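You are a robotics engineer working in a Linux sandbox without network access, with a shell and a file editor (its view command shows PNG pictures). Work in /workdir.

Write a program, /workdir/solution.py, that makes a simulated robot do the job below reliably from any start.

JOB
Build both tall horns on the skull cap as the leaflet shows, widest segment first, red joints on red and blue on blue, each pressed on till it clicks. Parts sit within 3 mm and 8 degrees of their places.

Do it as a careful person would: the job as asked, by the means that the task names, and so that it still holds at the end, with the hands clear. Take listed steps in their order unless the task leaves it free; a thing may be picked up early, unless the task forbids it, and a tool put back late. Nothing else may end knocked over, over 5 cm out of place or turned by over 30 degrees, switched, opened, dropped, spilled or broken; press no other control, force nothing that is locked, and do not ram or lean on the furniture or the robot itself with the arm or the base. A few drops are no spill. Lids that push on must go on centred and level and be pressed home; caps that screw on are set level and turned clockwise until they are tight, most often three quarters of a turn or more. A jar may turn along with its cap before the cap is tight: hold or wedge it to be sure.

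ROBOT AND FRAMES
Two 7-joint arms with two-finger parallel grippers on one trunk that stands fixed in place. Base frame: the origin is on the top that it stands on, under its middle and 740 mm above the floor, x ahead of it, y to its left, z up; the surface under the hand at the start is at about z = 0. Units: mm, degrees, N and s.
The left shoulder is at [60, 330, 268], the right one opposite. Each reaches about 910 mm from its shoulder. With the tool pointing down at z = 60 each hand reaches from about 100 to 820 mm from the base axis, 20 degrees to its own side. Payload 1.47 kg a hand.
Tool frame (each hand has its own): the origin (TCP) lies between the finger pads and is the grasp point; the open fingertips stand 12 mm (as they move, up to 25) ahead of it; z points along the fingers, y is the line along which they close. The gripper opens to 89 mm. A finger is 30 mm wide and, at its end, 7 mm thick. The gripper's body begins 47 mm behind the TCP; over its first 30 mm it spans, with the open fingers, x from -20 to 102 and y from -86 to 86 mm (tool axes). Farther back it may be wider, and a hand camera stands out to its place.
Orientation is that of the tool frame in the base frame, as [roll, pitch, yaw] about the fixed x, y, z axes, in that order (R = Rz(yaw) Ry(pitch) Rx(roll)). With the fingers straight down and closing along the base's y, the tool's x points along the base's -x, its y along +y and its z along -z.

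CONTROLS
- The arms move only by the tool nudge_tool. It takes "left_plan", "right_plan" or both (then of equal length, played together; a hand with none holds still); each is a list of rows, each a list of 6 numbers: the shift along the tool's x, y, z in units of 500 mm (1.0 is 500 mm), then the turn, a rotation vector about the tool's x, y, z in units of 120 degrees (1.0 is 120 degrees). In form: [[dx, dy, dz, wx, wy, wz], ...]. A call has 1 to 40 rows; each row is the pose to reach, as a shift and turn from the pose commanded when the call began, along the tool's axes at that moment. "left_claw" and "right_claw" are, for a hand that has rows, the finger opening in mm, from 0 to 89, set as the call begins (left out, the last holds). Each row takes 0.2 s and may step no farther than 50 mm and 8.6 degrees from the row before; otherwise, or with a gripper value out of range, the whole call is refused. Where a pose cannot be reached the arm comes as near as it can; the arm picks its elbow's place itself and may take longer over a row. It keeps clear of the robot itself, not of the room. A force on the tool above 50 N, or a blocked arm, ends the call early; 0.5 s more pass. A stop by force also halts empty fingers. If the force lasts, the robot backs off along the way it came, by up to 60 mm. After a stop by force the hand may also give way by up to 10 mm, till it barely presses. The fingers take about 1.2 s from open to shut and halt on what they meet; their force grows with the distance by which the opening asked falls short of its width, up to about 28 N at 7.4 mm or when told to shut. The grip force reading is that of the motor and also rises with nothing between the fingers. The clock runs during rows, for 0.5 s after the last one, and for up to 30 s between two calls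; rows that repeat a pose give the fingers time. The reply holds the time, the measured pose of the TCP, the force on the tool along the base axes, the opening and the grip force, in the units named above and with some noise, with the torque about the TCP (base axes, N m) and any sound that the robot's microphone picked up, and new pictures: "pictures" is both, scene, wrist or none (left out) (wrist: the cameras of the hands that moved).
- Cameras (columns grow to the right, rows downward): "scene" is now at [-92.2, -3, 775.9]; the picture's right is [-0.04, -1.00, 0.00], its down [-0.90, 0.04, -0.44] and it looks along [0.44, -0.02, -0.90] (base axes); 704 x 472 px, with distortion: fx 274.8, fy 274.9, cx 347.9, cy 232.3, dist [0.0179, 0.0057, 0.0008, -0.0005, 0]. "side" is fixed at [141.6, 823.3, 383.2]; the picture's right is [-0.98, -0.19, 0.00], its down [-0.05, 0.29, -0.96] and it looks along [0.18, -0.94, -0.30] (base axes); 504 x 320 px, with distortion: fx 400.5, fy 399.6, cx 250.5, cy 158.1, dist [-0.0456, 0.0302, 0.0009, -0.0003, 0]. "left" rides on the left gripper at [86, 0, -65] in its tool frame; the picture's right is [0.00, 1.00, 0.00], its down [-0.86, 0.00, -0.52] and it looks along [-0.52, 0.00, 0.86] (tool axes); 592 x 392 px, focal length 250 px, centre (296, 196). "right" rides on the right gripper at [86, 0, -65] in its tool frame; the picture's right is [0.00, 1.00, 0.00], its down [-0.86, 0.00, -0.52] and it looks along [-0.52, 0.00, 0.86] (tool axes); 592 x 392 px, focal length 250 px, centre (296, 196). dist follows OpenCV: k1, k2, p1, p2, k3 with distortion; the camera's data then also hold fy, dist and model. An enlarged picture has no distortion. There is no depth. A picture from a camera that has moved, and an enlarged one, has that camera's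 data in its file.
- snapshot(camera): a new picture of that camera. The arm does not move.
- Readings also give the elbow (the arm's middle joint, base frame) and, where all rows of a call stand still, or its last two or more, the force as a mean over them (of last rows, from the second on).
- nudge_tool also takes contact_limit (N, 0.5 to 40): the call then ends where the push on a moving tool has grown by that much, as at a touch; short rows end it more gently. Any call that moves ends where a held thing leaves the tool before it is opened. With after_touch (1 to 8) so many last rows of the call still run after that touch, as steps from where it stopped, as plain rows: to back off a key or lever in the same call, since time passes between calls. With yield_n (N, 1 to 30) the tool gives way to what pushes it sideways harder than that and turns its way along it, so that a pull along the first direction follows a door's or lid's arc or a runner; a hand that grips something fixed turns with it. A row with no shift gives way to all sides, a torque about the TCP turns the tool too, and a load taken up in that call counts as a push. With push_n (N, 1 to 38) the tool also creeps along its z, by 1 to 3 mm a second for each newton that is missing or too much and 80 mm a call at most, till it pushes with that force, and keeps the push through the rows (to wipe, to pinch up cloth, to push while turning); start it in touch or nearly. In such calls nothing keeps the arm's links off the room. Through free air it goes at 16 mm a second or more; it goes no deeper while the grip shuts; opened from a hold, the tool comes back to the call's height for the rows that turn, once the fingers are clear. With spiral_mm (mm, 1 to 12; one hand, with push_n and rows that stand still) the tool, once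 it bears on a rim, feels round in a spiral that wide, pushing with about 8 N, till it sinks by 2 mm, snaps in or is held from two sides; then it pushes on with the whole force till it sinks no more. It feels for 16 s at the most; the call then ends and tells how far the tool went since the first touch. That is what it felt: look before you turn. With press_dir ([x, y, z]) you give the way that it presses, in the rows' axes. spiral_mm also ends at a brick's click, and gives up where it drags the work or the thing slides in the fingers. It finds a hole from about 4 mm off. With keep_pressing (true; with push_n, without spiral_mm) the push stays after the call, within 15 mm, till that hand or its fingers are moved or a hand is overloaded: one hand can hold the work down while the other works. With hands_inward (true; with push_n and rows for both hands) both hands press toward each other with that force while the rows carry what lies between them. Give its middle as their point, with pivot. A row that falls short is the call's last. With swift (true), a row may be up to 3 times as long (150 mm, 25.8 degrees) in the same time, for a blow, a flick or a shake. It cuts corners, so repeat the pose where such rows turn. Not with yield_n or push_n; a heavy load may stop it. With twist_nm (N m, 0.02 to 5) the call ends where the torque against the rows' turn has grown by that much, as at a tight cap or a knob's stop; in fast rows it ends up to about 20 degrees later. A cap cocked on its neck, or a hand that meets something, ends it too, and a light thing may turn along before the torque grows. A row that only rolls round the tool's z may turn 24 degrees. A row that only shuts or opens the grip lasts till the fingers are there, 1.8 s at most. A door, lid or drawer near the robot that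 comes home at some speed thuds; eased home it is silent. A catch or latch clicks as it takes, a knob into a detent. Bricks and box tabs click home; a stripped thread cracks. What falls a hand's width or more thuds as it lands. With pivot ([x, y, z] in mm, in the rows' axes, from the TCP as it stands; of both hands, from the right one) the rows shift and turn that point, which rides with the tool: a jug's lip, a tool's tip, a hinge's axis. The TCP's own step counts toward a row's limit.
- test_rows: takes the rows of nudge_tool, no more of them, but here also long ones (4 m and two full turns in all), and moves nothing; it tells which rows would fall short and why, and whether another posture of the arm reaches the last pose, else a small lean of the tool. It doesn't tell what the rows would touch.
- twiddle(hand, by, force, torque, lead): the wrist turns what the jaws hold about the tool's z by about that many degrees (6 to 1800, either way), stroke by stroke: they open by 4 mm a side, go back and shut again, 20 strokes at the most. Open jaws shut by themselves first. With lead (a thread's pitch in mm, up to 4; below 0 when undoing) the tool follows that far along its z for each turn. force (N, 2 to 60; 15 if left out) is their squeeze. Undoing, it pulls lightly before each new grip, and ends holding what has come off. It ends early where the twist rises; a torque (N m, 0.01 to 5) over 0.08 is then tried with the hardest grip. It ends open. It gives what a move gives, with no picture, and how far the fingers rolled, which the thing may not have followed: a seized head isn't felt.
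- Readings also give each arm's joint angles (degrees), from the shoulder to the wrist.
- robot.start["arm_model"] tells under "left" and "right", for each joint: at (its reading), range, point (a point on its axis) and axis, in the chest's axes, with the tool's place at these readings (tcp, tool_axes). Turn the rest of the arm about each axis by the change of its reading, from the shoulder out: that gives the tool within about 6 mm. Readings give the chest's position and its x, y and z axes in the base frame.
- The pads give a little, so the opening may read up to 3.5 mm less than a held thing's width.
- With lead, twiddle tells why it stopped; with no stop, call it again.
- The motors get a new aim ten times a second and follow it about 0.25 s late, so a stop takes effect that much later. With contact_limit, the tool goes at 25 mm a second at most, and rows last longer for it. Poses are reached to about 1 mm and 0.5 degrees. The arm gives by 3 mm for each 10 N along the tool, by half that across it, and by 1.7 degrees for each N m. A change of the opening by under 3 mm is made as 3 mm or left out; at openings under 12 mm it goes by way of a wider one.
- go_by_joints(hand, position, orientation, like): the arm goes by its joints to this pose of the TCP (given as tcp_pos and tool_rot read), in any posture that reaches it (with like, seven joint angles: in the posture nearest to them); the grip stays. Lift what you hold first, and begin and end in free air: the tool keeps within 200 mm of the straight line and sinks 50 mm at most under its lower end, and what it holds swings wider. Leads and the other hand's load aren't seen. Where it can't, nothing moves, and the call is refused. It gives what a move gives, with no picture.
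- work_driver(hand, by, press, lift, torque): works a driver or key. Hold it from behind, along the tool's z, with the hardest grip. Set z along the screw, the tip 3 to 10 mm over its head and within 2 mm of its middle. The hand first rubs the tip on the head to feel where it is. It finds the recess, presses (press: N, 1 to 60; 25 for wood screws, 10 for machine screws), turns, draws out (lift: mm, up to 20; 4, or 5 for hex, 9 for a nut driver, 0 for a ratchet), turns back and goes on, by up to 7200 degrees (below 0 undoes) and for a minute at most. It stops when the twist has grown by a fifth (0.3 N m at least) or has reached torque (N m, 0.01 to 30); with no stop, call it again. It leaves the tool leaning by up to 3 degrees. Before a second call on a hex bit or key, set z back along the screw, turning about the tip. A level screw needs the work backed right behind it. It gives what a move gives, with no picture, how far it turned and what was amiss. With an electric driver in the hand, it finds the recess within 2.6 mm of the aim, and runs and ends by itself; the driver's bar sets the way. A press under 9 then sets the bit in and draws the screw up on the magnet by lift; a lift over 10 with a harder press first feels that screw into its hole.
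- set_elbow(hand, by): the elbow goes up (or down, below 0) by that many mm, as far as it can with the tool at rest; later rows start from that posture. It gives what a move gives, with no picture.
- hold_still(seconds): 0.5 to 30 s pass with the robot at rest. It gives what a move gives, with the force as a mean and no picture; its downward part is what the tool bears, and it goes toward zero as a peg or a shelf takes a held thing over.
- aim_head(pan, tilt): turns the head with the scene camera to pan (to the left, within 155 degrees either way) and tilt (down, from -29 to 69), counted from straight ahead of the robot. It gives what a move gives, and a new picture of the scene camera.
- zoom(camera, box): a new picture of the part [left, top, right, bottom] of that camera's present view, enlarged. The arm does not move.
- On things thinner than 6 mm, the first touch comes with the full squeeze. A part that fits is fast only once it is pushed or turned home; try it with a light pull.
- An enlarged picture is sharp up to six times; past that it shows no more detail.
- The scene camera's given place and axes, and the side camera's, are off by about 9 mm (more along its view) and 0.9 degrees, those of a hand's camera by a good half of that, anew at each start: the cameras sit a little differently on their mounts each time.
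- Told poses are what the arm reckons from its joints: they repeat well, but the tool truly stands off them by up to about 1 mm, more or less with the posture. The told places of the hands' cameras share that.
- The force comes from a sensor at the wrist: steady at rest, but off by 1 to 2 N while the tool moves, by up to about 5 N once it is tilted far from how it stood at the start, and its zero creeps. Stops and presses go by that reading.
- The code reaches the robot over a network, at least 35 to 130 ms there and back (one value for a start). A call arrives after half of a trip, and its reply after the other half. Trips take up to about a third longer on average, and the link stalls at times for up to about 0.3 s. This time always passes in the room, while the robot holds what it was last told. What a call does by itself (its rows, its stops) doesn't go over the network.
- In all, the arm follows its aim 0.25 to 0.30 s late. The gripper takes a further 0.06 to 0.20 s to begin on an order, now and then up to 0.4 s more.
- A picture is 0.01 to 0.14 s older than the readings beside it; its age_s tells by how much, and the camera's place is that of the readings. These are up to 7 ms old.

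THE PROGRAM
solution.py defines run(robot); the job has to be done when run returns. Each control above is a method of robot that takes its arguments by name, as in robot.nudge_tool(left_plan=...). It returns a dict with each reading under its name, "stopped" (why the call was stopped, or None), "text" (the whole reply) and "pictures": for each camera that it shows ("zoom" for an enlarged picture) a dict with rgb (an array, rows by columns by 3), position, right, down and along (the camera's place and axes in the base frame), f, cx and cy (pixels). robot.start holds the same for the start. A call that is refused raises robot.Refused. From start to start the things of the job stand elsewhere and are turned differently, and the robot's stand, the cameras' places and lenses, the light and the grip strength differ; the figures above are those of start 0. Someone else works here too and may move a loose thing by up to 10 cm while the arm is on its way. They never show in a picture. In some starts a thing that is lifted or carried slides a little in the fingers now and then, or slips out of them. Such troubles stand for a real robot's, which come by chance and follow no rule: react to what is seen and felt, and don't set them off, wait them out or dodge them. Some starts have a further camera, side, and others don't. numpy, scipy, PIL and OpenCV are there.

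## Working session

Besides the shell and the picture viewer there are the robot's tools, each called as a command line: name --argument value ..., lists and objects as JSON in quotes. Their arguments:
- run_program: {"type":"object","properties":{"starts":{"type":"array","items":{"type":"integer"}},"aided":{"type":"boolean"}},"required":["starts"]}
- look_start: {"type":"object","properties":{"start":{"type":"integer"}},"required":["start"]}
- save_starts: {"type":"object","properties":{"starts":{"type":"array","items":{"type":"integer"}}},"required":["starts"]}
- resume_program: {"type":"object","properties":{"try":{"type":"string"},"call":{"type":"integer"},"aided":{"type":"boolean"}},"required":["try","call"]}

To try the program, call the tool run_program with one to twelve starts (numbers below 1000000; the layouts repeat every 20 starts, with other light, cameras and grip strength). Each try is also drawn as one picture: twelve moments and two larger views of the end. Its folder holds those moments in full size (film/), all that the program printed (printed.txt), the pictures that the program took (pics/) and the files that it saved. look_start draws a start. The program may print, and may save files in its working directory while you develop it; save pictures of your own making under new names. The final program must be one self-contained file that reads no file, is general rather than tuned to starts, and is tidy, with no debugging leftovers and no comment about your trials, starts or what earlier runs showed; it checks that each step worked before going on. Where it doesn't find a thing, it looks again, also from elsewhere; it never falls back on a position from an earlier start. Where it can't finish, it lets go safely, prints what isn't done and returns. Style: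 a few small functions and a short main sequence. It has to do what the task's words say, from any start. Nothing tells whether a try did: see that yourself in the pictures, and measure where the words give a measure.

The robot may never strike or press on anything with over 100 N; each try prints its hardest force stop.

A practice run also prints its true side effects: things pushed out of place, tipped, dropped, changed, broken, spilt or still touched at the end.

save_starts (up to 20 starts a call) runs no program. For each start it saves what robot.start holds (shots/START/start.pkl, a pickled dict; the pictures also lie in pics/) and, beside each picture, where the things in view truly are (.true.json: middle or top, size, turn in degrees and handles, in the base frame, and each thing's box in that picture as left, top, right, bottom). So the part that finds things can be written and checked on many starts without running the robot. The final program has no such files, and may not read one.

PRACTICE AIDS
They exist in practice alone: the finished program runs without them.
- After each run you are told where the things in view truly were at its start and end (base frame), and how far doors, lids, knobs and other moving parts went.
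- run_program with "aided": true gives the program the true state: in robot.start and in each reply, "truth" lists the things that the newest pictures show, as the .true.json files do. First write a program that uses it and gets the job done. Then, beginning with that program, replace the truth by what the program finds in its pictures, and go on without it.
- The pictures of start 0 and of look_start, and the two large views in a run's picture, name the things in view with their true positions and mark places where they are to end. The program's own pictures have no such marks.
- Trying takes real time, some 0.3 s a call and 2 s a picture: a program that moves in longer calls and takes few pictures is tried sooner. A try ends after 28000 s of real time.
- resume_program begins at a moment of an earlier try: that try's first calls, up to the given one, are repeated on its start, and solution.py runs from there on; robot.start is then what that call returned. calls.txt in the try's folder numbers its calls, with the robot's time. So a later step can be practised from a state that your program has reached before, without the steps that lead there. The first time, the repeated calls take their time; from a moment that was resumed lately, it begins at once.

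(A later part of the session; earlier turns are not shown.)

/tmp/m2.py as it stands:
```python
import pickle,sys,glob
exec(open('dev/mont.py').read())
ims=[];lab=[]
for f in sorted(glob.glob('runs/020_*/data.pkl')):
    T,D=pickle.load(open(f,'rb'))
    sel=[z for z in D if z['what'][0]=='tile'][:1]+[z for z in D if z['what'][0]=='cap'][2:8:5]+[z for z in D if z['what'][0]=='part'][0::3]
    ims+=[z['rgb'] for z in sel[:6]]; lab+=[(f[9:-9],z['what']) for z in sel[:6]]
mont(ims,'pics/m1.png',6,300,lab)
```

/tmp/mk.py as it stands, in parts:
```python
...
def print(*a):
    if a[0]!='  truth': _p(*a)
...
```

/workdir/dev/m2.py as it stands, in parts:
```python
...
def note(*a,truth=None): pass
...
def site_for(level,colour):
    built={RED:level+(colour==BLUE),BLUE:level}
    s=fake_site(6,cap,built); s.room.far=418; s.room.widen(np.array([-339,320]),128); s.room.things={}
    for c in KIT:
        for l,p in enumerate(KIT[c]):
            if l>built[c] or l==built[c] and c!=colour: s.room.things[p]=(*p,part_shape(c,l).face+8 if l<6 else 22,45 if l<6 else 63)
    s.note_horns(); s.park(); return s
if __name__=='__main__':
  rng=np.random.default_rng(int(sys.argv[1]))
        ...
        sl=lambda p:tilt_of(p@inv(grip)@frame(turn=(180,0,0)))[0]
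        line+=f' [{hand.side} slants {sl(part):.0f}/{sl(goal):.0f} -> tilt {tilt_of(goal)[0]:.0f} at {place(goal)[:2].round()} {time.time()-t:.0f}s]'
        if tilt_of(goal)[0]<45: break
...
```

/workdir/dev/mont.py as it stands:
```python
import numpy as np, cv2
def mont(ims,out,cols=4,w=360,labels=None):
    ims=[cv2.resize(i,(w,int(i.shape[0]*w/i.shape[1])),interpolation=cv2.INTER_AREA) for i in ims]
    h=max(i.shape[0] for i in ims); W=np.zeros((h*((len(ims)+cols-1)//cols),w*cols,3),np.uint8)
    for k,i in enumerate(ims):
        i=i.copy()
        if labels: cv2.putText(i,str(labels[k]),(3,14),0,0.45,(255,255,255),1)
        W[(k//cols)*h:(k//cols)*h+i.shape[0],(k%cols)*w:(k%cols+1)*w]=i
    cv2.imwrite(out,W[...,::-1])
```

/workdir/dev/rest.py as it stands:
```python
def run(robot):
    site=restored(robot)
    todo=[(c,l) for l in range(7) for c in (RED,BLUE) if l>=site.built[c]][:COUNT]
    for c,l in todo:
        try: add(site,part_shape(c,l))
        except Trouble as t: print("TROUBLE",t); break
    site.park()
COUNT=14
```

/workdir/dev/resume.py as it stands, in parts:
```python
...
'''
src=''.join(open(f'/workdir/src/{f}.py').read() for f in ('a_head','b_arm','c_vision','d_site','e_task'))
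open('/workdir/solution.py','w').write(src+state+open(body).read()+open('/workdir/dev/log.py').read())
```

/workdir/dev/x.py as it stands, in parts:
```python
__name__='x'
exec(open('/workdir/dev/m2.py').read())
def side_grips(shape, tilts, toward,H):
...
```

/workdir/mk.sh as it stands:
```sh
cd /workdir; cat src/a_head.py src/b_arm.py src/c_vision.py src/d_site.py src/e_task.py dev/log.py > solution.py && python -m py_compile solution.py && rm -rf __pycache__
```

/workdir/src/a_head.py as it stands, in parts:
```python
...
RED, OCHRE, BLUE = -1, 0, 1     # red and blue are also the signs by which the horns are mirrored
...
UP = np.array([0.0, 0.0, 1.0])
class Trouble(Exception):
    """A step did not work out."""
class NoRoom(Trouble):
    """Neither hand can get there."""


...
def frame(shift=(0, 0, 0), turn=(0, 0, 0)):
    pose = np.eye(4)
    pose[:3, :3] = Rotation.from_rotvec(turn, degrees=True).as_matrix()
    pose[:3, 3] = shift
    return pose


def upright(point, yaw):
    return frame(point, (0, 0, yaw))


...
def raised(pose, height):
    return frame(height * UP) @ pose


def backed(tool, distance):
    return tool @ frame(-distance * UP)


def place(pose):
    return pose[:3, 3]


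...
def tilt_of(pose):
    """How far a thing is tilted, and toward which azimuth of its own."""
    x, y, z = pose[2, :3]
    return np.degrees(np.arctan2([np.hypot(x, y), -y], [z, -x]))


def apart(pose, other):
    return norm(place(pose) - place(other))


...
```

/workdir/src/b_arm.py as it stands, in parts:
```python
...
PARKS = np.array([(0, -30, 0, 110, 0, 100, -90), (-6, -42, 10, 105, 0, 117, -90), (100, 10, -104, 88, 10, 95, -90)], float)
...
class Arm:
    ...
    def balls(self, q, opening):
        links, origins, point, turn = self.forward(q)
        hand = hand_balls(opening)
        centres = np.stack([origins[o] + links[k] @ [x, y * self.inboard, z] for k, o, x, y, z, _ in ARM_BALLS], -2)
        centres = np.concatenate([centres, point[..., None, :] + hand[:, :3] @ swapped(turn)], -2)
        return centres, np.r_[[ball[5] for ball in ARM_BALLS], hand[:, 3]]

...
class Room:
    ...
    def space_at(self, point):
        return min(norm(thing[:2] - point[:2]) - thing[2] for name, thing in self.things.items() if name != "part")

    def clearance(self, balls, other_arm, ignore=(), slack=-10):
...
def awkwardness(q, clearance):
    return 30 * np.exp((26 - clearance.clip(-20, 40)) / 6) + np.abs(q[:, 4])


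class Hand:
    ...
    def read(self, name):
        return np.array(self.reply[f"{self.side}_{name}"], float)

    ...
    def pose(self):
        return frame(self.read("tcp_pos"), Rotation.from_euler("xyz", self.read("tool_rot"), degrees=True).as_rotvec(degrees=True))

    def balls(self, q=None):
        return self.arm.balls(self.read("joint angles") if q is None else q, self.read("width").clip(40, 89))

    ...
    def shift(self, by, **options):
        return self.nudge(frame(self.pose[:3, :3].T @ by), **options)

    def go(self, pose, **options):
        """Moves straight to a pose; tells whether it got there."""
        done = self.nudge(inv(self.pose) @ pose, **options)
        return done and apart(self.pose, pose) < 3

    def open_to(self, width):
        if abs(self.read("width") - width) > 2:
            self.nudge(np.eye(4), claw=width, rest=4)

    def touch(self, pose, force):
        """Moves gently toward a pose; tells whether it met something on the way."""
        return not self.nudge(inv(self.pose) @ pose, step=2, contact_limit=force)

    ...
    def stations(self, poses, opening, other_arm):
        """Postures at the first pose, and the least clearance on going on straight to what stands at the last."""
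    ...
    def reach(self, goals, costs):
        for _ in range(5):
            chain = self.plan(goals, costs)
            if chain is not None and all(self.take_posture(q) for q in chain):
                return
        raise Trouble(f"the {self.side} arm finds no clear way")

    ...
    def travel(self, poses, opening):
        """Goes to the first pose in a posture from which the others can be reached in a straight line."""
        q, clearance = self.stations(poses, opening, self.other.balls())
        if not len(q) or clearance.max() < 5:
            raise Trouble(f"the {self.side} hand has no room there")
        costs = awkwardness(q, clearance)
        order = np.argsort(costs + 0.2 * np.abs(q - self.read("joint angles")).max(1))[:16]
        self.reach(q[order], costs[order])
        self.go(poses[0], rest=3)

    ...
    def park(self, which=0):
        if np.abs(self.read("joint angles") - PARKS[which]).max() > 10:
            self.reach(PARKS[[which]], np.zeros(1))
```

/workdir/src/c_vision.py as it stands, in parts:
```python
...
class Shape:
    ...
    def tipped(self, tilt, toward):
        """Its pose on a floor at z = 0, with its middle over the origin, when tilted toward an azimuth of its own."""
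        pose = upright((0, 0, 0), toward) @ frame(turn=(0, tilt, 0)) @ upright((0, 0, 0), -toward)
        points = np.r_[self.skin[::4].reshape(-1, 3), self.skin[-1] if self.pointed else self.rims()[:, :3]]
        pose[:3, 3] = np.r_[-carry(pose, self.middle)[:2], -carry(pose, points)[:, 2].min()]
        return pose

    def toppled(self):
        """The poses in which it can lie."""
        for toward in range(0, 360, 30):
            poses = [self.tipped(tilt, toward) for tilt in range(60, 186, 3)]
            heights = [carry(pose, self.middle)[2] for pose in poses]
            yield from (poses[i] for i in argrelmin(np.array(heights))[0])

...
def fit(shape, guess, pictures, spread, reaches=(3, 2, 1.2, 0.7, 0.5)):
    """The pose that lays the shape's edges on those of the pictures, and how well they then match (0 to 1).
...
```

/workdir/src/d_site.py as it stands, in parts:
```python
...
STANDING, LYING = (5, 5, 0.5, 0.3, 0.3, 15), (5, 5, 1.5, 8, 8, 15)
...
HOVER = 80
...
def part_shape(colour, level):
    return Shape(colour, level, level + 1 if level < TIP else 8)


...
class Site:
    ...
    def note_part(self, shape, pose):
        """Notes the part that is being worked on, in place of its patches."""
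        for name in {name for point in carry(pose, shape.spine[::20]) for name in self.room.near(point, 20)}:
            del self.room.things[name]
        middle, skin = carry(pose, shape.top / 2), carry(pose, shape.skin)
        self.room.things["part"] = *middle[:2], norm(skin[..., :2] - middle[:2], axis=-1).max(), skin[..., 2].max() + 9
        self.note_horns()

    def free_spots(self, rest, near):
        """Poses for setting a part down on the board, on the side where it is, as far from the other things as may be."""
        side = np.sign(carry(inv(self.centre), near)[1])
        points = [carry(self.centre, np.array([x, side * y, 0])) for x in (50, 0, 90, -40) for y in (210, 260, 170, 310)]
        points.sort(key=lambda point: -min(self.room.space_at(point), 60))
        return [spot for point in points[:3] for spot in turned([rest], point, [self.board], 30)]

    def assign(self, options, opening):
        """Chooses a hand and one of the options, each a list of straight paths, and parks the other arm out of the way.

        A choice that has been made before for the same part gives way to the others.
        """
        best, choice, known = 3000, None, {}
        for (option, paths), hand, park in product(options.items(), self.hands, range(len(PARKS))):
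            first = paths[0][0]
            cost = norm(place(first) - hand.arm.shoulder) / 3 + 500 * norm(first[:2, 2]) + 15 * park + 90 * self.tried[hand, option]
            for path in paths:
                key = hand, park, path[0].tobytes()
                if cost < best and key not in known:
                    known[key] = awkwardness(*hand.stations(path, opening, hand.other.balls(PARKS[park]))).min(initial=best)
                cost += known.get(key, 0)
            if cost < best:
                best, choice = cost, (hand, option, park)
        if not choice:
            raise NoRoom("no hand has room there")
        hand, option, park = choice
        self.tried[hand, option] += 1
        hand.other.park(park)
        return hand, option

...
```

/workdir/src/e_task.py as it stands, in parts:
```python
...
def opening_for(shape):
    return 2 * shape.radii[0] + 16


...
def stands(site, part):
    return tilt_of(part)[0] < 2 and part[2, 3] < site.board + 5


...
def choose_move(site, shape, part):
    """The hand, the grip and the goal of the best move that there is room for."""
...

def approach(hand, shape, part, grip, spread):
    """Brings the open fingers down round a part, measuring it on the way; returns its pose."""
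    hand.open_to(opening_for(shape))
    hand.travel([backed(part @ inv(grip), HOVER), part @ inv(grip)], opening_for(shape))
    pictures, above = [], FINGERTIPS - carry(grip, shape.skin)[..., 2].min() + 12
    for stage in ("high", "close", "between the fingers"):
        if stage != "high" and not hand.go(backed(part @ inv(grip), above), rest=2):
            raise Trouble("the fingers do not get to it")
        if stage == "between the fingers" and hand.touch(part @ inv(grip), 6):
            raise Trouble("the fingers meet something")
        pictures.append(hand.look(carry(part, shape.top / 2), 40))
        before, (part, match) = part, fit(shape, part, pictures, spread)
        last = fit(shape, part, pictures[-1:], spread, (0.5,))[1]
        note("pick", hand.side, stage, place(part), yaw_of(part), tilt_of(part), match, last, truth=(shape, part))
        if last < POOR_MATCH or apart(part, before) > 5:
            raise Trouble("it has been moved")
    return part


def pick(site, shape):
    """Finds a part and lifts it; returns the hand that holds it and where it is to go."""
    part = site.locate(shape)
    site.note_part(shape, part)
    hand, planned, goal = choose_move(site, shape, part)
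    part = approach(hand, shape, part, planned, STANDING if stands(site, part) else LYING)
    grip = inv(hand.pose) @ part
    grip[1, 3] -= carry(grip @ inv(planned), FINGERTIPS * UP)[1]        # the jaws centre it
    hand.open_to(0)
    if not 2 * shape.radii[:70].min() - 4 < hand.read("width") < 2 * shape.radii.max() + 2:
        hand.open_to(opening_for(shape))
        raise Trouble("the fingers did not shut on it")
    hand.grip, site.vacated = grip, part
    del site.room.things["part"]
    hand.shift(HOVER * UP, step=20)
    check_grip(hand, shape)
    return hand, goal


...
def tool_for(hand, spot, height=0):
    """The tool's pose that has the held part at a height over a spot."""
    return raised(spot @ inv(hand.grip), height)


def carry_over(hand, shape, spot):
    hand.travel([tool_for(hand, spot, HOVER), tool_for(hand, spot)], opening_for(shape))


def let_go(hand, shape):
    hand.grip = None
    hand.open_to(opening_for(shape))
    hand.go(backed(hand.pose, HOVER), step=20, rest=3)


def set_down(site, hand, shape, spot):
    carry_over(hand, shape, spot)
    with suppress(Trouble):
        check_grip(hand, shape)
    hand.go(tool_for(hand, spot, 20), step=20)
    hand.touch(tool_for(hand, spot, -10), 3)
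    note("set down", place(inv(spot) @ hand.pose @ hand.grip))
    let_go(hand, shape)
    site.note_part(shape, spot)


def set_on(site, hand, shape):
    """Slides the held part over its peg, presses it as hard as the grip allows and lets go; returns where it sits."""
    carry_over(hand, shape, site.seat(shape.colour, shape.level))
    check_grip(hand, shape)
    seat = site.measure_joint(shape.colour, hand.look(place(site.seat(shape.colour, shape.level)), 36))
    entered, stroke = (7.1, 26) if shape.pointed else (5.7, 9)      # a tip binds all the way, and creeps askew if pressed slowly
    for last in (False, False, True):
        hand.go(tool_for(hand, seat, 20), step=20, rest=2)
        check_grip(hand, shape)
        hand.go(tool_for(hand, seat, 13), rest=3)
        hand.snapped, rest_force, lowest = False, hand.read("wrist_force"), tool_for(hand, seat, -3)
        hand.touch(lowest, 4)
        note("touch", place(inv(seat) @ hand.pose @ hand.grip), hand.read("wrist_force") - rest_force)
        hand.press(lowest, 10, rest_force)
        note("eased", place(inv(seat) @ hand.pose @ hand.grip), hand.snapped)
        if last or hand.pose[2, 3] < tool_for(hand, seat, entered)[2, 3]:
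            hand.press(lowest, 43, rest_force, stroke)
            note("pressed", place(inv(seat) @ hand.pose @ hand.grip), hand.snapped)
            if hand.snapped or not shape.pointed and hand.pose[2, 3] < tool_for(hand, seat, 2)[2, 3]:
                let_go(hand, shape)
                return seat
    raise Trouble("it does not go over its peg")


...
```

```bash
cd /workdir && grep -E "^(7[2-9]|8[0-3]) " runs/050_start4/log.txt | cut -c1-300; cat > dev/m3.py <<'E'
main=__name__=='__main__'; __name__='x'
exec(open('/workdir/dev/m2.py').read())
def case(rng,levels):
    level=int(rng.choice(levels)); colour=int(rng.choice([RED,BLUE])); sh=part_shape(colour,level)
    s=site_for(level,colour)
    T=list(sh.toppled())
    side=[p for p in T if tilt_of(p)[0]<130]
    pick_=rng.random()
    rest=max(side,key=lambda p:tilt_of(p)[0]) if pick_<.5 else min(side,key=lambda p:tilt_of(p)[0]) if pick_<.85 or level>2 else T[[tilt_of(p)[0]>140 for p in T].index(True)]
    while True:
        pt=np.array([rng.uniform(150,400),-colour*rng.uniform(140,350),9.4])
        if s.room.space_at(pt)>sh.radii[0]+5: break
    return s,sh,upright(pt,rng.uniform(0,360))@rest
if main:
  for i in range(int(sys.argv[1]),int(sys.argv[2])):
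    rng=np.random.default_rng(i)
    s,sh,part=case(rng,eval(sys.argv[3]))
    line=f'{i} L{sh.level} c{sh.colour} at {place(part)[:2].round()} tilt {tilt_of(part)[0]:.0f}:'
    for step in range(4):
        s.note_part(sh,part); t=time.time(); stage='choose'
        try:
            hand,grip,goal=choose_move(s,sh,part)
            sl=lambda p:tilt_of(p@inv(grip)@frame(turn=(180,0,0)))[0]
            line+=f' [{hand.side[0]} {sl(part):.0f}/{sl(goal):.0f} -> {tilt_of(goal)[0]:.0f}'
            stage='to pick'; hand.open_to(opening_for(sh)); hand.travel([backed(part @ inv(grip), HOVER), part @ inv(grip)], opening_for(sh))
            hand.go(part@inv(grip)); hand.grip=grip; hand.open_to(2*sh.radii[0]); del s.room.things['part']; hand.shift(HOVER*UP,step=20)
            stage='carry'; n=len(s.robot.log); q0=hand.read('joint angles'); carry_over(hand,sh,goal); line+=f' stops {len(s.robot.log)-n}'
            hand.go(tool_for(hand,goal)); let_go(hand,sh); s.note_part(sh,goal)
            stage='park'; s.park(); line+=f' {time.time()-t:.0f}s]'
        except Trouble as e:
            line+=f' FAIL {stage} {e} {time.time()-t:.0f}s'
            if stage=='carry':
                q,c=hand.stations([tool_for(hand,goal,HOVER),tool_for(hand,goal)],opening_for(sh),hand.other.balls()); line+=f' from {q0.round()} to {q[c.argmax()].round()} {c.max():.0f}'
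            break
        if tilt_of(goal)[0]<50: break
        part=goal
    print(line,flush=True)
E
(timeout 560 python dev/m3.py 0 20 "range(7)" > /tmp/m1.txt 2>&1 &) ; timeout 560 python dev/m3.py 20 40 "[5,6,6]"; sleep 10; cat /tmp/m1.txt
```

```text
72 zoom {'camera': 'left', 'box': [175, 166, 422, 330]}
73 nudge_tool {'left_plan': [0.0, 0.0, 0.0, 0.0, 0.0, 0.0, 5], 'left_claw': 0.0} -> 1004.8 [301.4, 247.8, 37.1] [-178.5, 12.5, -164.1] F [-1.4, 1.1, 2.9] M [0.0, -0.01, 0.01] w 20.4 q [56, -26, -51, 175, -70, 25, -94] []
74 nudge_tool {'left_plan': [-17.3, -2.0, -78.1, 0.0, 0.0, 0.0, 5]} -> 1006.5 [300.7, 248.0, 116.6] [-178.2, 12.7, -164.2] F [-0.2, 0.2, -0.6] M [-0.03, -0.06, 0.02] w 20.4 q [54, -55, -39, 174, -50, 53, -107] []
75 zoom {'camera': 'left', 'box': [175, 165, 419, 328]}
76 nudge_tool {'left_plan': [-8.8, -1.2, -39.0, 0.0, 0.0, 0.0, 3]} -> 1008.6 [300.9, 248.2, 156.0] [-178.2, 12.7, -164.2] F [-0.2, 0.3, -0.5] M [-0.04, -0.06, 0.01] w 20.4 q [56, -61, -34, 170, -44, 63, -109] []
77 nudge_tool {'left_plan': [-8.8, -1.2, -39.0, 0.0, 0.0, 0.0, 3]} -> 1009.9 [301.0, 248.2, 196.7] [-178.2, 12.7, -164.2] F [-0.2, 0.2, -0.4] M [-0.03, -0.06, 0.02] w 20.4 q [58, -64, -29, 165, -38, 71, -111] []
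78 nudge_tool {'left_plan': [-8.8, -1.2, -39.0, 0.0, 0.0, 0.0, 3]} -> 1011.1 [301.0, 248.5, 236.5] [-178.2, 12.7, -164.2] F [-0.4, 0.2, -0.4] M [-0.02, -0.08, 0.01] w 20.4 q [59, -64, -26, 159, -34, 77, -112] []
79 nudge_tool {'left_plan': [-8.8, -1.2, -39.0, 0.0, 0.0, 0.0, 3]} -> 1012.4 [301.0, 247.7, 276.8] [-178.2, 12.7, -164.2] F [-0.3, 0.4, -0.5] M [-0.05, -0.07, 0.01] w 20.4 q [62, -63, -23, 152, -32, 82, -112] []
80 nudge_tool {'left_plan': [-8.8, -1.2, -39.0, 0.0, 0.0, 0.0, 3]} -> 1013.6 [300.9, 248.2, 316.7] [-178.2, 12.7, -164.2] F [-0.2, 0.1, -0.5] M [-0.01, -0.05, 0.03] w 20.4 q [62, -61, -21, 146, -29, 87, -114] []
81 nudge_tool {'left_plan': [-8.8, -1.2, -39.0, 0.0, 0.0, 0.0, 3]} -> 1014.9 [301.3, 248.4, 356.9] [-178.2, 12.7, -164.2] F [-0.2, 0.2, -0.3] M [-0.01, -0.04, 0.02] w 20.4 q [63, -59, -19, 138, -27, 92, -115] []
82 nudge_tool {'left_plan': [-8.8, -1.2, -39.0, 0.0, 0.0, 0.0, 3]} -> 1016.2 [300.7, 248.4, 396.2] [-178.2, 12.7, -164.2] F [-0.3, 0.3, -0.5] M [-0.03, -0.07, 0.01] w 20.4 q [63, -55, -17, 130, -25, 96, -116] []
83 go_by_joints {'hand': 'left', 'position': [358.8, 330.0, 437.0], 'like': [0.0, -30.0, 0.0, 110.0, 0.0, 100.0, -90.0], 'orientation': [180.0, 0.0, -90.0]} -> 1018.3 [359.2, 329.9, 437.1] [-179.9, 0.1, -89.8] F [-0.3, 0.1, -0.5] M [-0.01, -0.05, 0.02] w 20.4 q [-1, -30, 1, 110, 0, 100, -90] []
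20 L6 c-1 at [181. 267.] tilt 120: [l 36/59 -> 25 stops 2 8s]
21 L5 c1 at [ 330. -145.] tilt 69: [r 9/60 -> 0 stops 2 4s]
22 L6 c-1 at [167. 294.] tilt 120: [l 33/62 -> 25 stops 2 3s]
23 L5 c1 at [ 317. -332.] tilt 69: [r 9/60 -> 0 stops 1 3s]
24 L6 c-1 at [279. 257.] tilt 120: [l 36/59 -> 25 stops 1 6s]
25 L6 c-1 at [213. 202.] tilt 120: [l 14/14 -> 120 stops 1 2s] [l 33/62 -> 25 stops 1 6s]
26 L6 c-1 at [156. 276.] tilt 120: [l 30/65 -> 25 FAIL to pick the left hand has no room there 1s
27 L5 c1 at [ 395. -299.] tilt 120: [r 15/62 -> 43 stops 1 3s]
28 L6 c1 at [ 338. -164.] tilt 75: [r 66/9 -> 0 FAIL to pick the right hand has no room there 1s
29 L6 c-1 at [263. 200.] tilt 75: [l 36/39 -> 0 stops 1 4s]
30 L5 c-1 at [162. 257.] tilt 120: [l 38/51 -> 31 stops 1 2s]
31 L6 c1 at [ 328. -254.] tilt 120: [r 1/1 -> 120 stops 1 5s] [r 21/65 -> 34 FAIL carry the right hand has no room there 4s from [  6. -12.  13. 147.  10.  65.  12.] to [  9. -39.  75. 173. -37.  46. 135.] 0
32 L6 c-1 at [262. 210.] tilt 75: [r 12/63 -> 0 stops 2 7s]
33 L6 c-1 at [393. 185.] tilt 75: [r 36/39 -> 0 stops 2 4s]
34 L5 c-1 at [221. 268.] tilt 69: [l 20/66 -> 23 stops 1 6s]
35 L5 c-1 at [395. 331.] tilt 120: [l 3/75 -> 42 stops 2 3s]
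36 L6 c-1 at [356. 223.] tilt 120: [l 1/1 -> 120 stops 1 5s] [l 33/62 -> 25 stops 1 5s]
37 L5 c1 at [ 179. -295.] tilt 69: [r 30/30 -> 69 stops 1 7s] [r 3/66 -> 0 stops 1 3s]
38 L5 c-1 at [329. 260.] tilt 120: [l 20/69 -> 31 stops 1 3s]
39 L6 c1 at [ 184. -187.] tilt 75: [l 0/66 -> 9 stops 2 5s]
0 L5 c1 at [ 171. -152.] tilt 120: [r 26/63 -> 31 stops 3 8s]
1 L3 c1 at [ 197. -349.] tilt 66: [r 23/56 -> 33 stops 2 10s]
2 L5 c-1 at [342. 167.] tilt 120: [l 3/75 -> 42 stops 2 4s]
3 L5 c-1 at [361. 254.] tilt 120: [r 32/57 -> 31 FAIL carry the right hand has no room there 2s from [ 59.  53.  29.  63. -54.  84. -60.] to [  27.   59.   43.   77.   24.   61. -108.] 4
4 L5 c1 at [ 398. -144.] tilt 69: [r 21/48 -> 0 stops 1 3s]
5 L4 c1 at [ 269. -211.] tilt 66: [r 9/57 -> 0 stops 2 5s]
6 L3 c1 at [ 255. -212.] tilt 123: [r 21/21 -> 123 stops 1 4s] [r 14/62 -> 47 stops 1 4s]
7 L6 c1 at [ 361. -191.] tilt 75: [r 9/66 -> 0 FAIL to pick the right hand has no room there 2s
8 L5 c-1 at [227. 319.] tilt 69: [l 30/39 -> 0 stops 1 1s]
9 L2 c1 at [ 296. -316.] tilt 126: [r 29/63 -> 34 stops 1 6s]
10 L5 c1 at [ 346. -178.] tilt 120: [r 9/68 -> 43 stops 1 4s]
11 L0 c-1 at [197. 327.] tilt 99: [l 27/27 -> 99 stops 1 4s] [l 29/51 -> 19 stops 1 3s]
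12 L4 c-1 at [199. 164.] tilt 66: [r 6/60 -> 0 stops 2 5s]
13 L6 c1 at [ 352. -213.] tilt 75: [r 3/72 -> 0 FAIL carry the right hand has no room there 2s from [  3. -18.  26. 153.   7.  45. -66.] to [  2. -39.  85. 171. -39.  49. 141.] 2
14 L1 c1 at [ 310. -268.] tilt 120: [r 41/45 -> 34 FAIL to pick the right hand has no room there 1s
15 L6 c1 at [ 237. -132.] tilt 75: [l 12/63 -> 0 stops 3 7s]
16 L3 c1 at [ 319. -147.] tilt 123: [r 0/0 -> 123 stops 1 4s] [l 14/62 -> 47 stops 1 6s]
17 L5 c1 at [ 286. -204.] tilt 120: [r 35/54 -> 31 stops 1 3s]
18 L6 c-1 at [214. 174.] tilt 75: [r 9/9 -> 75 stops 2 5s] [l 18/57 -> 0 stops 1 4s]
19 L4 c-1 at [217. 138.] tilt 66: [l 0/66 -> 0 stops 1 4s]
```

```bash
cd /workdir && python - <<'E'
def sub(path,old,new):
    s=open(path).read(); assert s.count(old)==1,(path,old,s.count(old)); open(path,'w').write(s.replace(old,new))
def between(path,a,b,new):
    s=open(path).read(); i=s.index(a); j=s.index(b,i); open(path,'w').write(s[:i]+new+s[j:])
B,D,E='src/b_arm.py','src/d_site.py','src/e_task.py'
sub('src/a_head.py','"""Neither hand can get there."""','"""The hand cannot get there."""')
sub(B,'raise Trouble(f"the {self.side} arm finds no clear way")','raise NoRoom(f"the {self.side} arm finds no clear way")')
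sub(B,'''        if not len(q) or clearance.max() < 5:
            raise Trouble(f"the {self.side} hand has no room there")
        costs = awkwardness(q, clearance)
''','''        if clearance.max(initial=0) < 3:
            raise NoRoom(f"the {self.side} hand has no room there")
        costs = awkwardness(q, clearance)
''')
sub(D,'def assign(self, options, opening):','def assign(self, options, opening, hands=None):')
sub(D,'product(options.items(), self.hands, range(len(PARKS)))','product(options.items(), hands or self.hands, range(len(PARKS)))')
sub(D,'''                    known[key] = awkwardness(*hand.stations(path, opening, hand.other.balls(PARKS[park]))).min(initial=best)
''','''                    q, clearance = hand.stations(path, opening, hand.other.balls(PARKS[park]))
                    known[key] = awkwardness(q, clearance).min(initial=np.inf, where=clearance > 6)
''')
sub(D,'best, choice, known = 3000, None, {}','best, choice, known = np.inf, None, {}')
sub(E,'def approach(hand, shape, part, grip, spread):','def approach(hand, shape, part, grip):')
sub(E,'''        if stage == "between the fingers" and hand.touch(part @ inv(grip), 6):''','''        if stage == "between the fingers" and hand.touch(part @ inv(grip), 6) and apart(hand.pose, part @ inv(grip)) > 3:''')
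sub(E,'fit(shape, part, pictures, spread)','fit(shape, part, pictures, STANDING)')
sub(E,'pictures[-1:], spread,','pictures[-1:], STANDING,')
sub(E,'approach(hand, shape, part, planned, STANDING if stands(site, part) else LYING)','approach(hand, shape, part, planned)')
between(E,'def set_down(','def set_on(','''def set_down(site, hand, shape, like):
    """Sets the held part down on a free spot, tilted like the given pose; where it finds no way to one, right below."""
    spots = site.free_spots(shape.tipped(*tilt_of(like)), place(like))
    options = {n: [[tool_for(hand, spot, HOVER), tool_for(hand, spot)]] for n, spot in enumerate(spots)}
    for _ in range(4):
        with suppress(NoRoom):
            spot = spots[site.assign(options, opening_for(shape), [hand])[1]]
            carry_over(hand, shape, spot)
            hand.go(tool_for(hand, spot, 20), step=20)
            break
    while hand.pose[2, 3] > 0 and not hand.touch(raised(hand.pose, -60), 3):
        pass
    site.note_part(shape, hand.pose @ hand.grip)
    note("set down", place(hand.pose @ hand.grip), tilt_of(hand.pose @ hand.grip), hand.read("wrist_force"), truth=(shape, hand.pose @ hand.grip))
    let_go(hand, shape)


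''')
E
grep -n "def stands" -A22 src/e_task.py
```

```text
41:def stands(site, part):
42-    return tilt_of(part)[0] < 2 and part[2, 3] < site.board + 5
43-
44-
45-def moves(site, shape, part):
46-    """Grips on a part and poses to take it to, the best first: its seat, else a free spot where it is easier to take."""
47-    tilt, toward = tilt_of(part)
48-    if stands(site, part):
49-        yield upright_grips(shape, 4 if shape.pointed else 17), [site.seat(shape.colour, shape.level)]
50-    if tilt < 30:
51-        yield upright_grips(shape, 17), site.free_spots(shape.tipped(0, 0), place(part))
52-        return
53-    overhang = shape.radii[0] - shape.middle @ upright((0, 0, 0), toward)[:3, 0]
54-    rocking = np.degrees(np.arctan2(overhang, shape.middle[2]))     # let go at less than this tilt, it falls onto its foot
55-    for goal in (100, tilt) if tilt > 135 else (np.clip(tilt - 80, 0, 0.55 * rocking), 0.75 * rocking, tilt):
56-        yield side_grips(shape, (tilt, goal), toward), site.free_spots(shape.tipped(goal, toward), place(part))
57-
58-
59-def choose_move(site, shape, part):
60-    """The hand, the grip and the goal of the best move that there is room for."""
61-    for grips, goals in moves(site, shape, part):
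62-        options = {(way, n): [[backed(part @ inv(grip), HOVER), part @ inv(grip)], [raised(goal @ inv(grip), HOVER), goal @ inv(grip)]]
63-                   for (way, grip), (n, goal) in product(grips.items(), enumerate(goals))}
```

```bash
cd /workdir && cat > dev/ed.py <<'E'
def sub(path,old,new):
    s=open(path).read(); assert s.count(old)==1,(path,old,s.count(old)); open(path,'w').write(s.replace(old,new))
def between(path,a,b,new):
    s=open(path).read(); i=s.index(a); j=s.index(b,i); open(path,'w').write(s[:i]+new+s[j:])
A,B,C,D,E=['/workdir/src/'+f+'.py' for f in ('a_head','b_arm','c_vision','d_site','e_task')]
E
python - <<'X'
exec(open('/workdir/dev/ed.py').read())
sub(E,'''    while hand.pose[2, 3] > 0 and not hand.touch(raised(hand.pose, -60), 3):
        pass
''','''    for _ in range(12):
        if hand.touch(raised(hand.pose, -35), 3):
            break
''')
X
sh mk.sh; python dev/resume.py 040_start4 623 6 6 dev/rest.py
```

```text
(no output)
```

resume_program --try "040_start4" --call 623 --aided true

```text
start 4: the program ran to its end; ended at 1160 s after 175 calls; force stops 0; side effects: none; picture: runs/051_start4/film.png
truly, at the start (base frame, mm): red-jointed horn segment middle [365.0, 230.0, 27.0], turned -81.0 degrees; red-jointed horn segment middle [274.0, 281.0, 27.0], turned -62.0 degrees; red-jointed horn segment middle [194.0, 164.0, 27.0], turned -71.0 degrees; red-jointed horn segment middle [363.0, 320.0, 26.0], turned -109.0 degrees; red-jointed horn segment middle [195.0, 254.0, 26.0], turned -104.0 degrees; red-jointed horn segment middle [361.0, 144.0, 26.0], turned -64.0 degrees; red-jointed horn tip middle [283.0, 183.0, 36.0], turned -125.0 degrees; blue-jointed horn segment middle [275.0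, -300.0, 27.0], turned -67.0 degrees; blue-jointed horn segment middle [361.0, -161.0, 27.0], turned -69.0 degrees; blue-jointed horn segment middle [361.0, -339.0, 27.0], turned -92.0 degrees; blue-jointed horn segment middle [278.0, -210.0, 26.0], turned -104.0 degrees; blue-jointed horn segment middle [366.0, -255.0, 26.0], turned -105.0 degrees; blue-jointed horn segment middle [194.0, -274.0, 26.0], turned -107.0 degrees; blue-jointed horn tip middle [200.0, -181.0, 36.0], turned -94.0 degrees; tall horn leaflet middle [546.0, 111.0, 133.0], turned -93.0 degrees; skull cap middle [260.0, -10.0, 37.0], turned -90.0 degrees
truly, at the end (base frame, mm): red-jointed horn segment middle [261.0, 35.0, 73.0], turned -90.0 degrees; red-jointed horn segment middle [262.0, 39.0, 100.0], turned -88.0 degrees; red-jointed horn segment middle [265.0, 46.0, 127.0], turned -91.0 degrees; red-jointed horn segment middle [269.0, 57.0, 153.0], turned -90.0 degrees; red-jointed horn segment middle [275.0, 70.0, 180.0], turned -89.0 degrees; red-jointed horn segment middle [282.0, 80.0, 207.0], turned -90.0 degrees; red-jointed horn tip middle [293.0, 87.0, 244.0], turned -90.0 degrees; blue-jointed horn segment middle [261.0, -57.0, 73.0], turned -91.0 degrees; blue-jointed horn segment middle [262.0, -60.0, 100.0], turned -91.0 degrees; blue-jointed horn segment middle [265.0, -68.0, 127.0], turned -90.0 degrees; blue-jointed horn segment middle [269.0, -78.0, 153.0], turned -90.0 degrees; blue-jointed horn segment middle [275.0, -91.0, 180.0], turned -90.0 degrees; blue-jointed horn segment middle [282.0, -102.0, 207.0], turned -89.0 degrees; blue-jointed horn tip middle [292.0, -109.0, 244.0], turned -90.0 degrees; bath lid middle [296.0, 500.0, 42.0], turned -90.0 degrees
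calls 155 clock 1159.7
```

```bash
cd /workdir && cut -c1-200 runs/051_start4/notes.txt | grep -v "in hand" | head -70
```

```text
[1] PART 6 -1 
[7] locate [ 372.   253.    36.2] [ 361.7  267.8   19.9] 66.48 [ 73.9 -52.6] 0.56 [ 40.8] | true [387.0, 260.0, 22.0] yaw err -3.5 tilt 77 z [-4.0, 47.0]
[7] way left (73, 0) [ 293.6  258.    19.8] [ 73.9 -52.6] 
[11] pick left high [ 361.2  267.9   20. ] 68.21 [ 73.9 -52.6] 0.43 0.45 | true [387.0, 260.0, 22.0] yaw err -1.8 tilt 77 z [-4.0, 47.0]
[13] pick left close [ 361.1  268.1   20.1] 68.16 [ 73.9 -52.7] 0.43 0.45 | true [387.0, 260.0, 22.0] yaw err -1.8 tilt 77 z [-4.0, 47.0]
[16] pick left between the fingers [ 361.   268.2   20.3] 68.13 [ 73.9 -52.7] 0.41 0.40 | true [387.0, 260.0, 22.0] yaw err -1.9 tilt 77 z [-4.0, 47.0]
[23] set down [ 317.9  267.4   20.3] [ 74.2 -52.5] [ 0.   0.  -0.3] | true [304.0, 243.0, 22.0] yaw err -1.7 tilt 76 z [-4.0, 48.0]
[32] locate [ 297.4  241.4   36.2] [ 317.4  266.3   18.9] -35.23 [ 72.9 -59.7] 0.60 [ 35.4] | true [304.0, 243.0, 22.0] yaw err -2.2 tilt 76 z [-4.0, 47.0]
[32] way left (63, 180) [ 312.9  244.5    9.2] [   0. -180.] 
[37] pick left high [ 317.5  266.8   19.1] -34.16 [ 72.9 -59.7] 0.38 0.39 | true [304.0, 243.0, 22.0] yaw err -1.2 tilt 76 z [-4.0, 47.0]
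[39] pick left close [ 317.3  266.7   19.4] -34.13 [ 73.  -59.7] 0.37 0.35 | true [304.0, 243.0, 22.0] yaw err -1.1 tilt 76 z [-4.0, 47.0]
[42] pick left between the fingers [ 317.   266.2   19.9] -33.97 [ 73.  -59.7] 0.39 0.39 | true [304.0, 243.0, 22.0] yaw err -1.0 tilt 76 z [-4.0, 47.0]
[47] set down [ 229.5  339.    49.9] [113.  -58.3] [-0.4  0.3 -0.9] | true [241.0, 319.0, 37.0] yaw err 2.5 tilt 110 z [9.0, 64.0]
[57] locate [ 225.3  318.2   36.2] [ 223.   345.4   20.1] 19.86 [ 73.6 -82.6] 0.58 [ 40.4] | true [234.0, 322.0, 21.0] yaw err -3.1 tilt 77 z [-3.0, 44.0]
[59] way left (51, 180) [ 315.4  246.9    9.2] [   0. -180.] 
[62] pick left high [ 224.4  343.8   20.2] 21.92 [ 73.6 -82.6] 0.47 0.49 | true [234.0, 322.0, 21.0] yaw err -1.1 tilt 77 z [-3.0, 44.0]
[64] pick left close [ 224.7  343.4   20.2] 21.63 [ 73.6 -82.6] 0.48 0.51 | true [234.0, 322.0, 21.0] yaw err -1.4 tilt 77 z [-3.0, 44.0]
[67] pick left between the fingers [ 224.8  343.1   20.3] 21.66 [ 73.7 -82.6] 0.39 0.32 | true [234.0, 322.0, 21.0] yaw err -1.3 tilt 77 z [-3.0, 44.0]
[74] set down [ 315.5  245.6   13.4] [   0.2 -131.9] [-0.1  0.2 -0.4] | true [311.0, 251.0, 36.0] yaw err 2.1 tilt 2 z [9.0, 63.0]
[83] locate [ 302.4  244.8   36.2] [ 314.9  245.9    9.1] -152.06 [  0.  -85.4] 0.64 [ 48.2] | true [311.0, 250.0, 36.0] yaw err 0.9 tilt 0 z [9.0, 63.0]
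[83] way left (0, 0, 1) [ 286.1   87.1  217.2] [   0. -180.] 
[87] pick left high [ 314.7  246.8    9.2] -152.79 [  0.  -80.9] 0.67 0.67 | true [311.0, 250.0, 36.0] yaw err 0.2 tilt 0 z [9.0, 63.0]
[89] pick left close [ 314.8  246.7    9.2] -152.85 [  0.  -77.6] 0.61 0.65 | true [311.0, 250.0, 36.0] yaw err 0.1 tilt 0 z [9.0, 63.0]
[92] pick left between the fingers [ 314.7  246.7    9.2] -152.86 [  0.  -83.3] 0.56 0.66 | true [311.0, 250.0, 36.0] yaw err 0.1 tilt 0 z [9.0, 63.0]
[99] joint [-0.7 -2.2 -0. ] [ 0.  0.  0.] 0.62 
[103] touch [-0.2 -0.5  6.4] [-0.3  0.   0. ] 
[108] eased [ 1.3 -0.5  5. ] False 
[109] SNAP between [-1.5, -2.0, 0.1] [-5.3, 7.4, 32.4]
[110] pressed [ 1.1 -2.4 -4.2] True 
[113] sits [ 0.3 -0.1  0. ] [ 0.   0.   0.4] 0.62 | true [293.0, 87.0, 244.0] yaw err 0.2 tilt 1 z [217.0, 271.0]
[113] PART 6 1 
[120] locate [ 199.4 -182.4   36.2] [ 196.2 -180.2    9.2] -95.38 [  0.1 -92.1] 0.63 [ 45.] | true [201.0, -182.0, 36.0] yaw err -1.4 tilt 0 z [9.0, 63.0]
[122] way left (0, 0, 1) [ 286.7 -106.7  217.2] [   0. -180.] 
[126] pick left high [ 196.8 -180.6    9.2] -92.84 [  0.1 -94.1] 0.60 0.59 | true [201.0, -182.0, 36.0] yaw err 1.2 tilt 0 z [9.0, 63.0]
[128] pick left close [ 196.8 -180.6    9.2] -92.83 [  0.1 -94.6] 0.59 0.61 | true [201.0, -182.0, 36.0] yaw err 1.2 tilt 0 z [9.0, 63.0]
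[131] pick left between the fingers [ 196.9 -180.5    9.1] -93.09 [  0.1 -93.7] 0.56 0.66 | true [201.0, -182.0, 36.0] yaw err 0.9 tilt 0 z [9.0, 63.0]
[139] joint [ 1.2  1.5 -0. ] [-0.  0.  0.] 0.52 
[143] touch [ 0.4  0.8  7.2] [-0.4  0.7  1.1] 
[149] eased [ 1.2  1.9  5.3] False 
[150] SNAP between [-0.2, 0.0, 0.2] [-3.0, 4.0, 32.0]
[151] pressed [ 2.8  3.7 -3.6] True 
[154] sits [ 0.2  0.3  0. ] [-0.   0.  -0.2] 0.64 | true [292.0, -109.0, 244.0] yaw err 0.2 tilt 0 z [217.0, 271.0]
```

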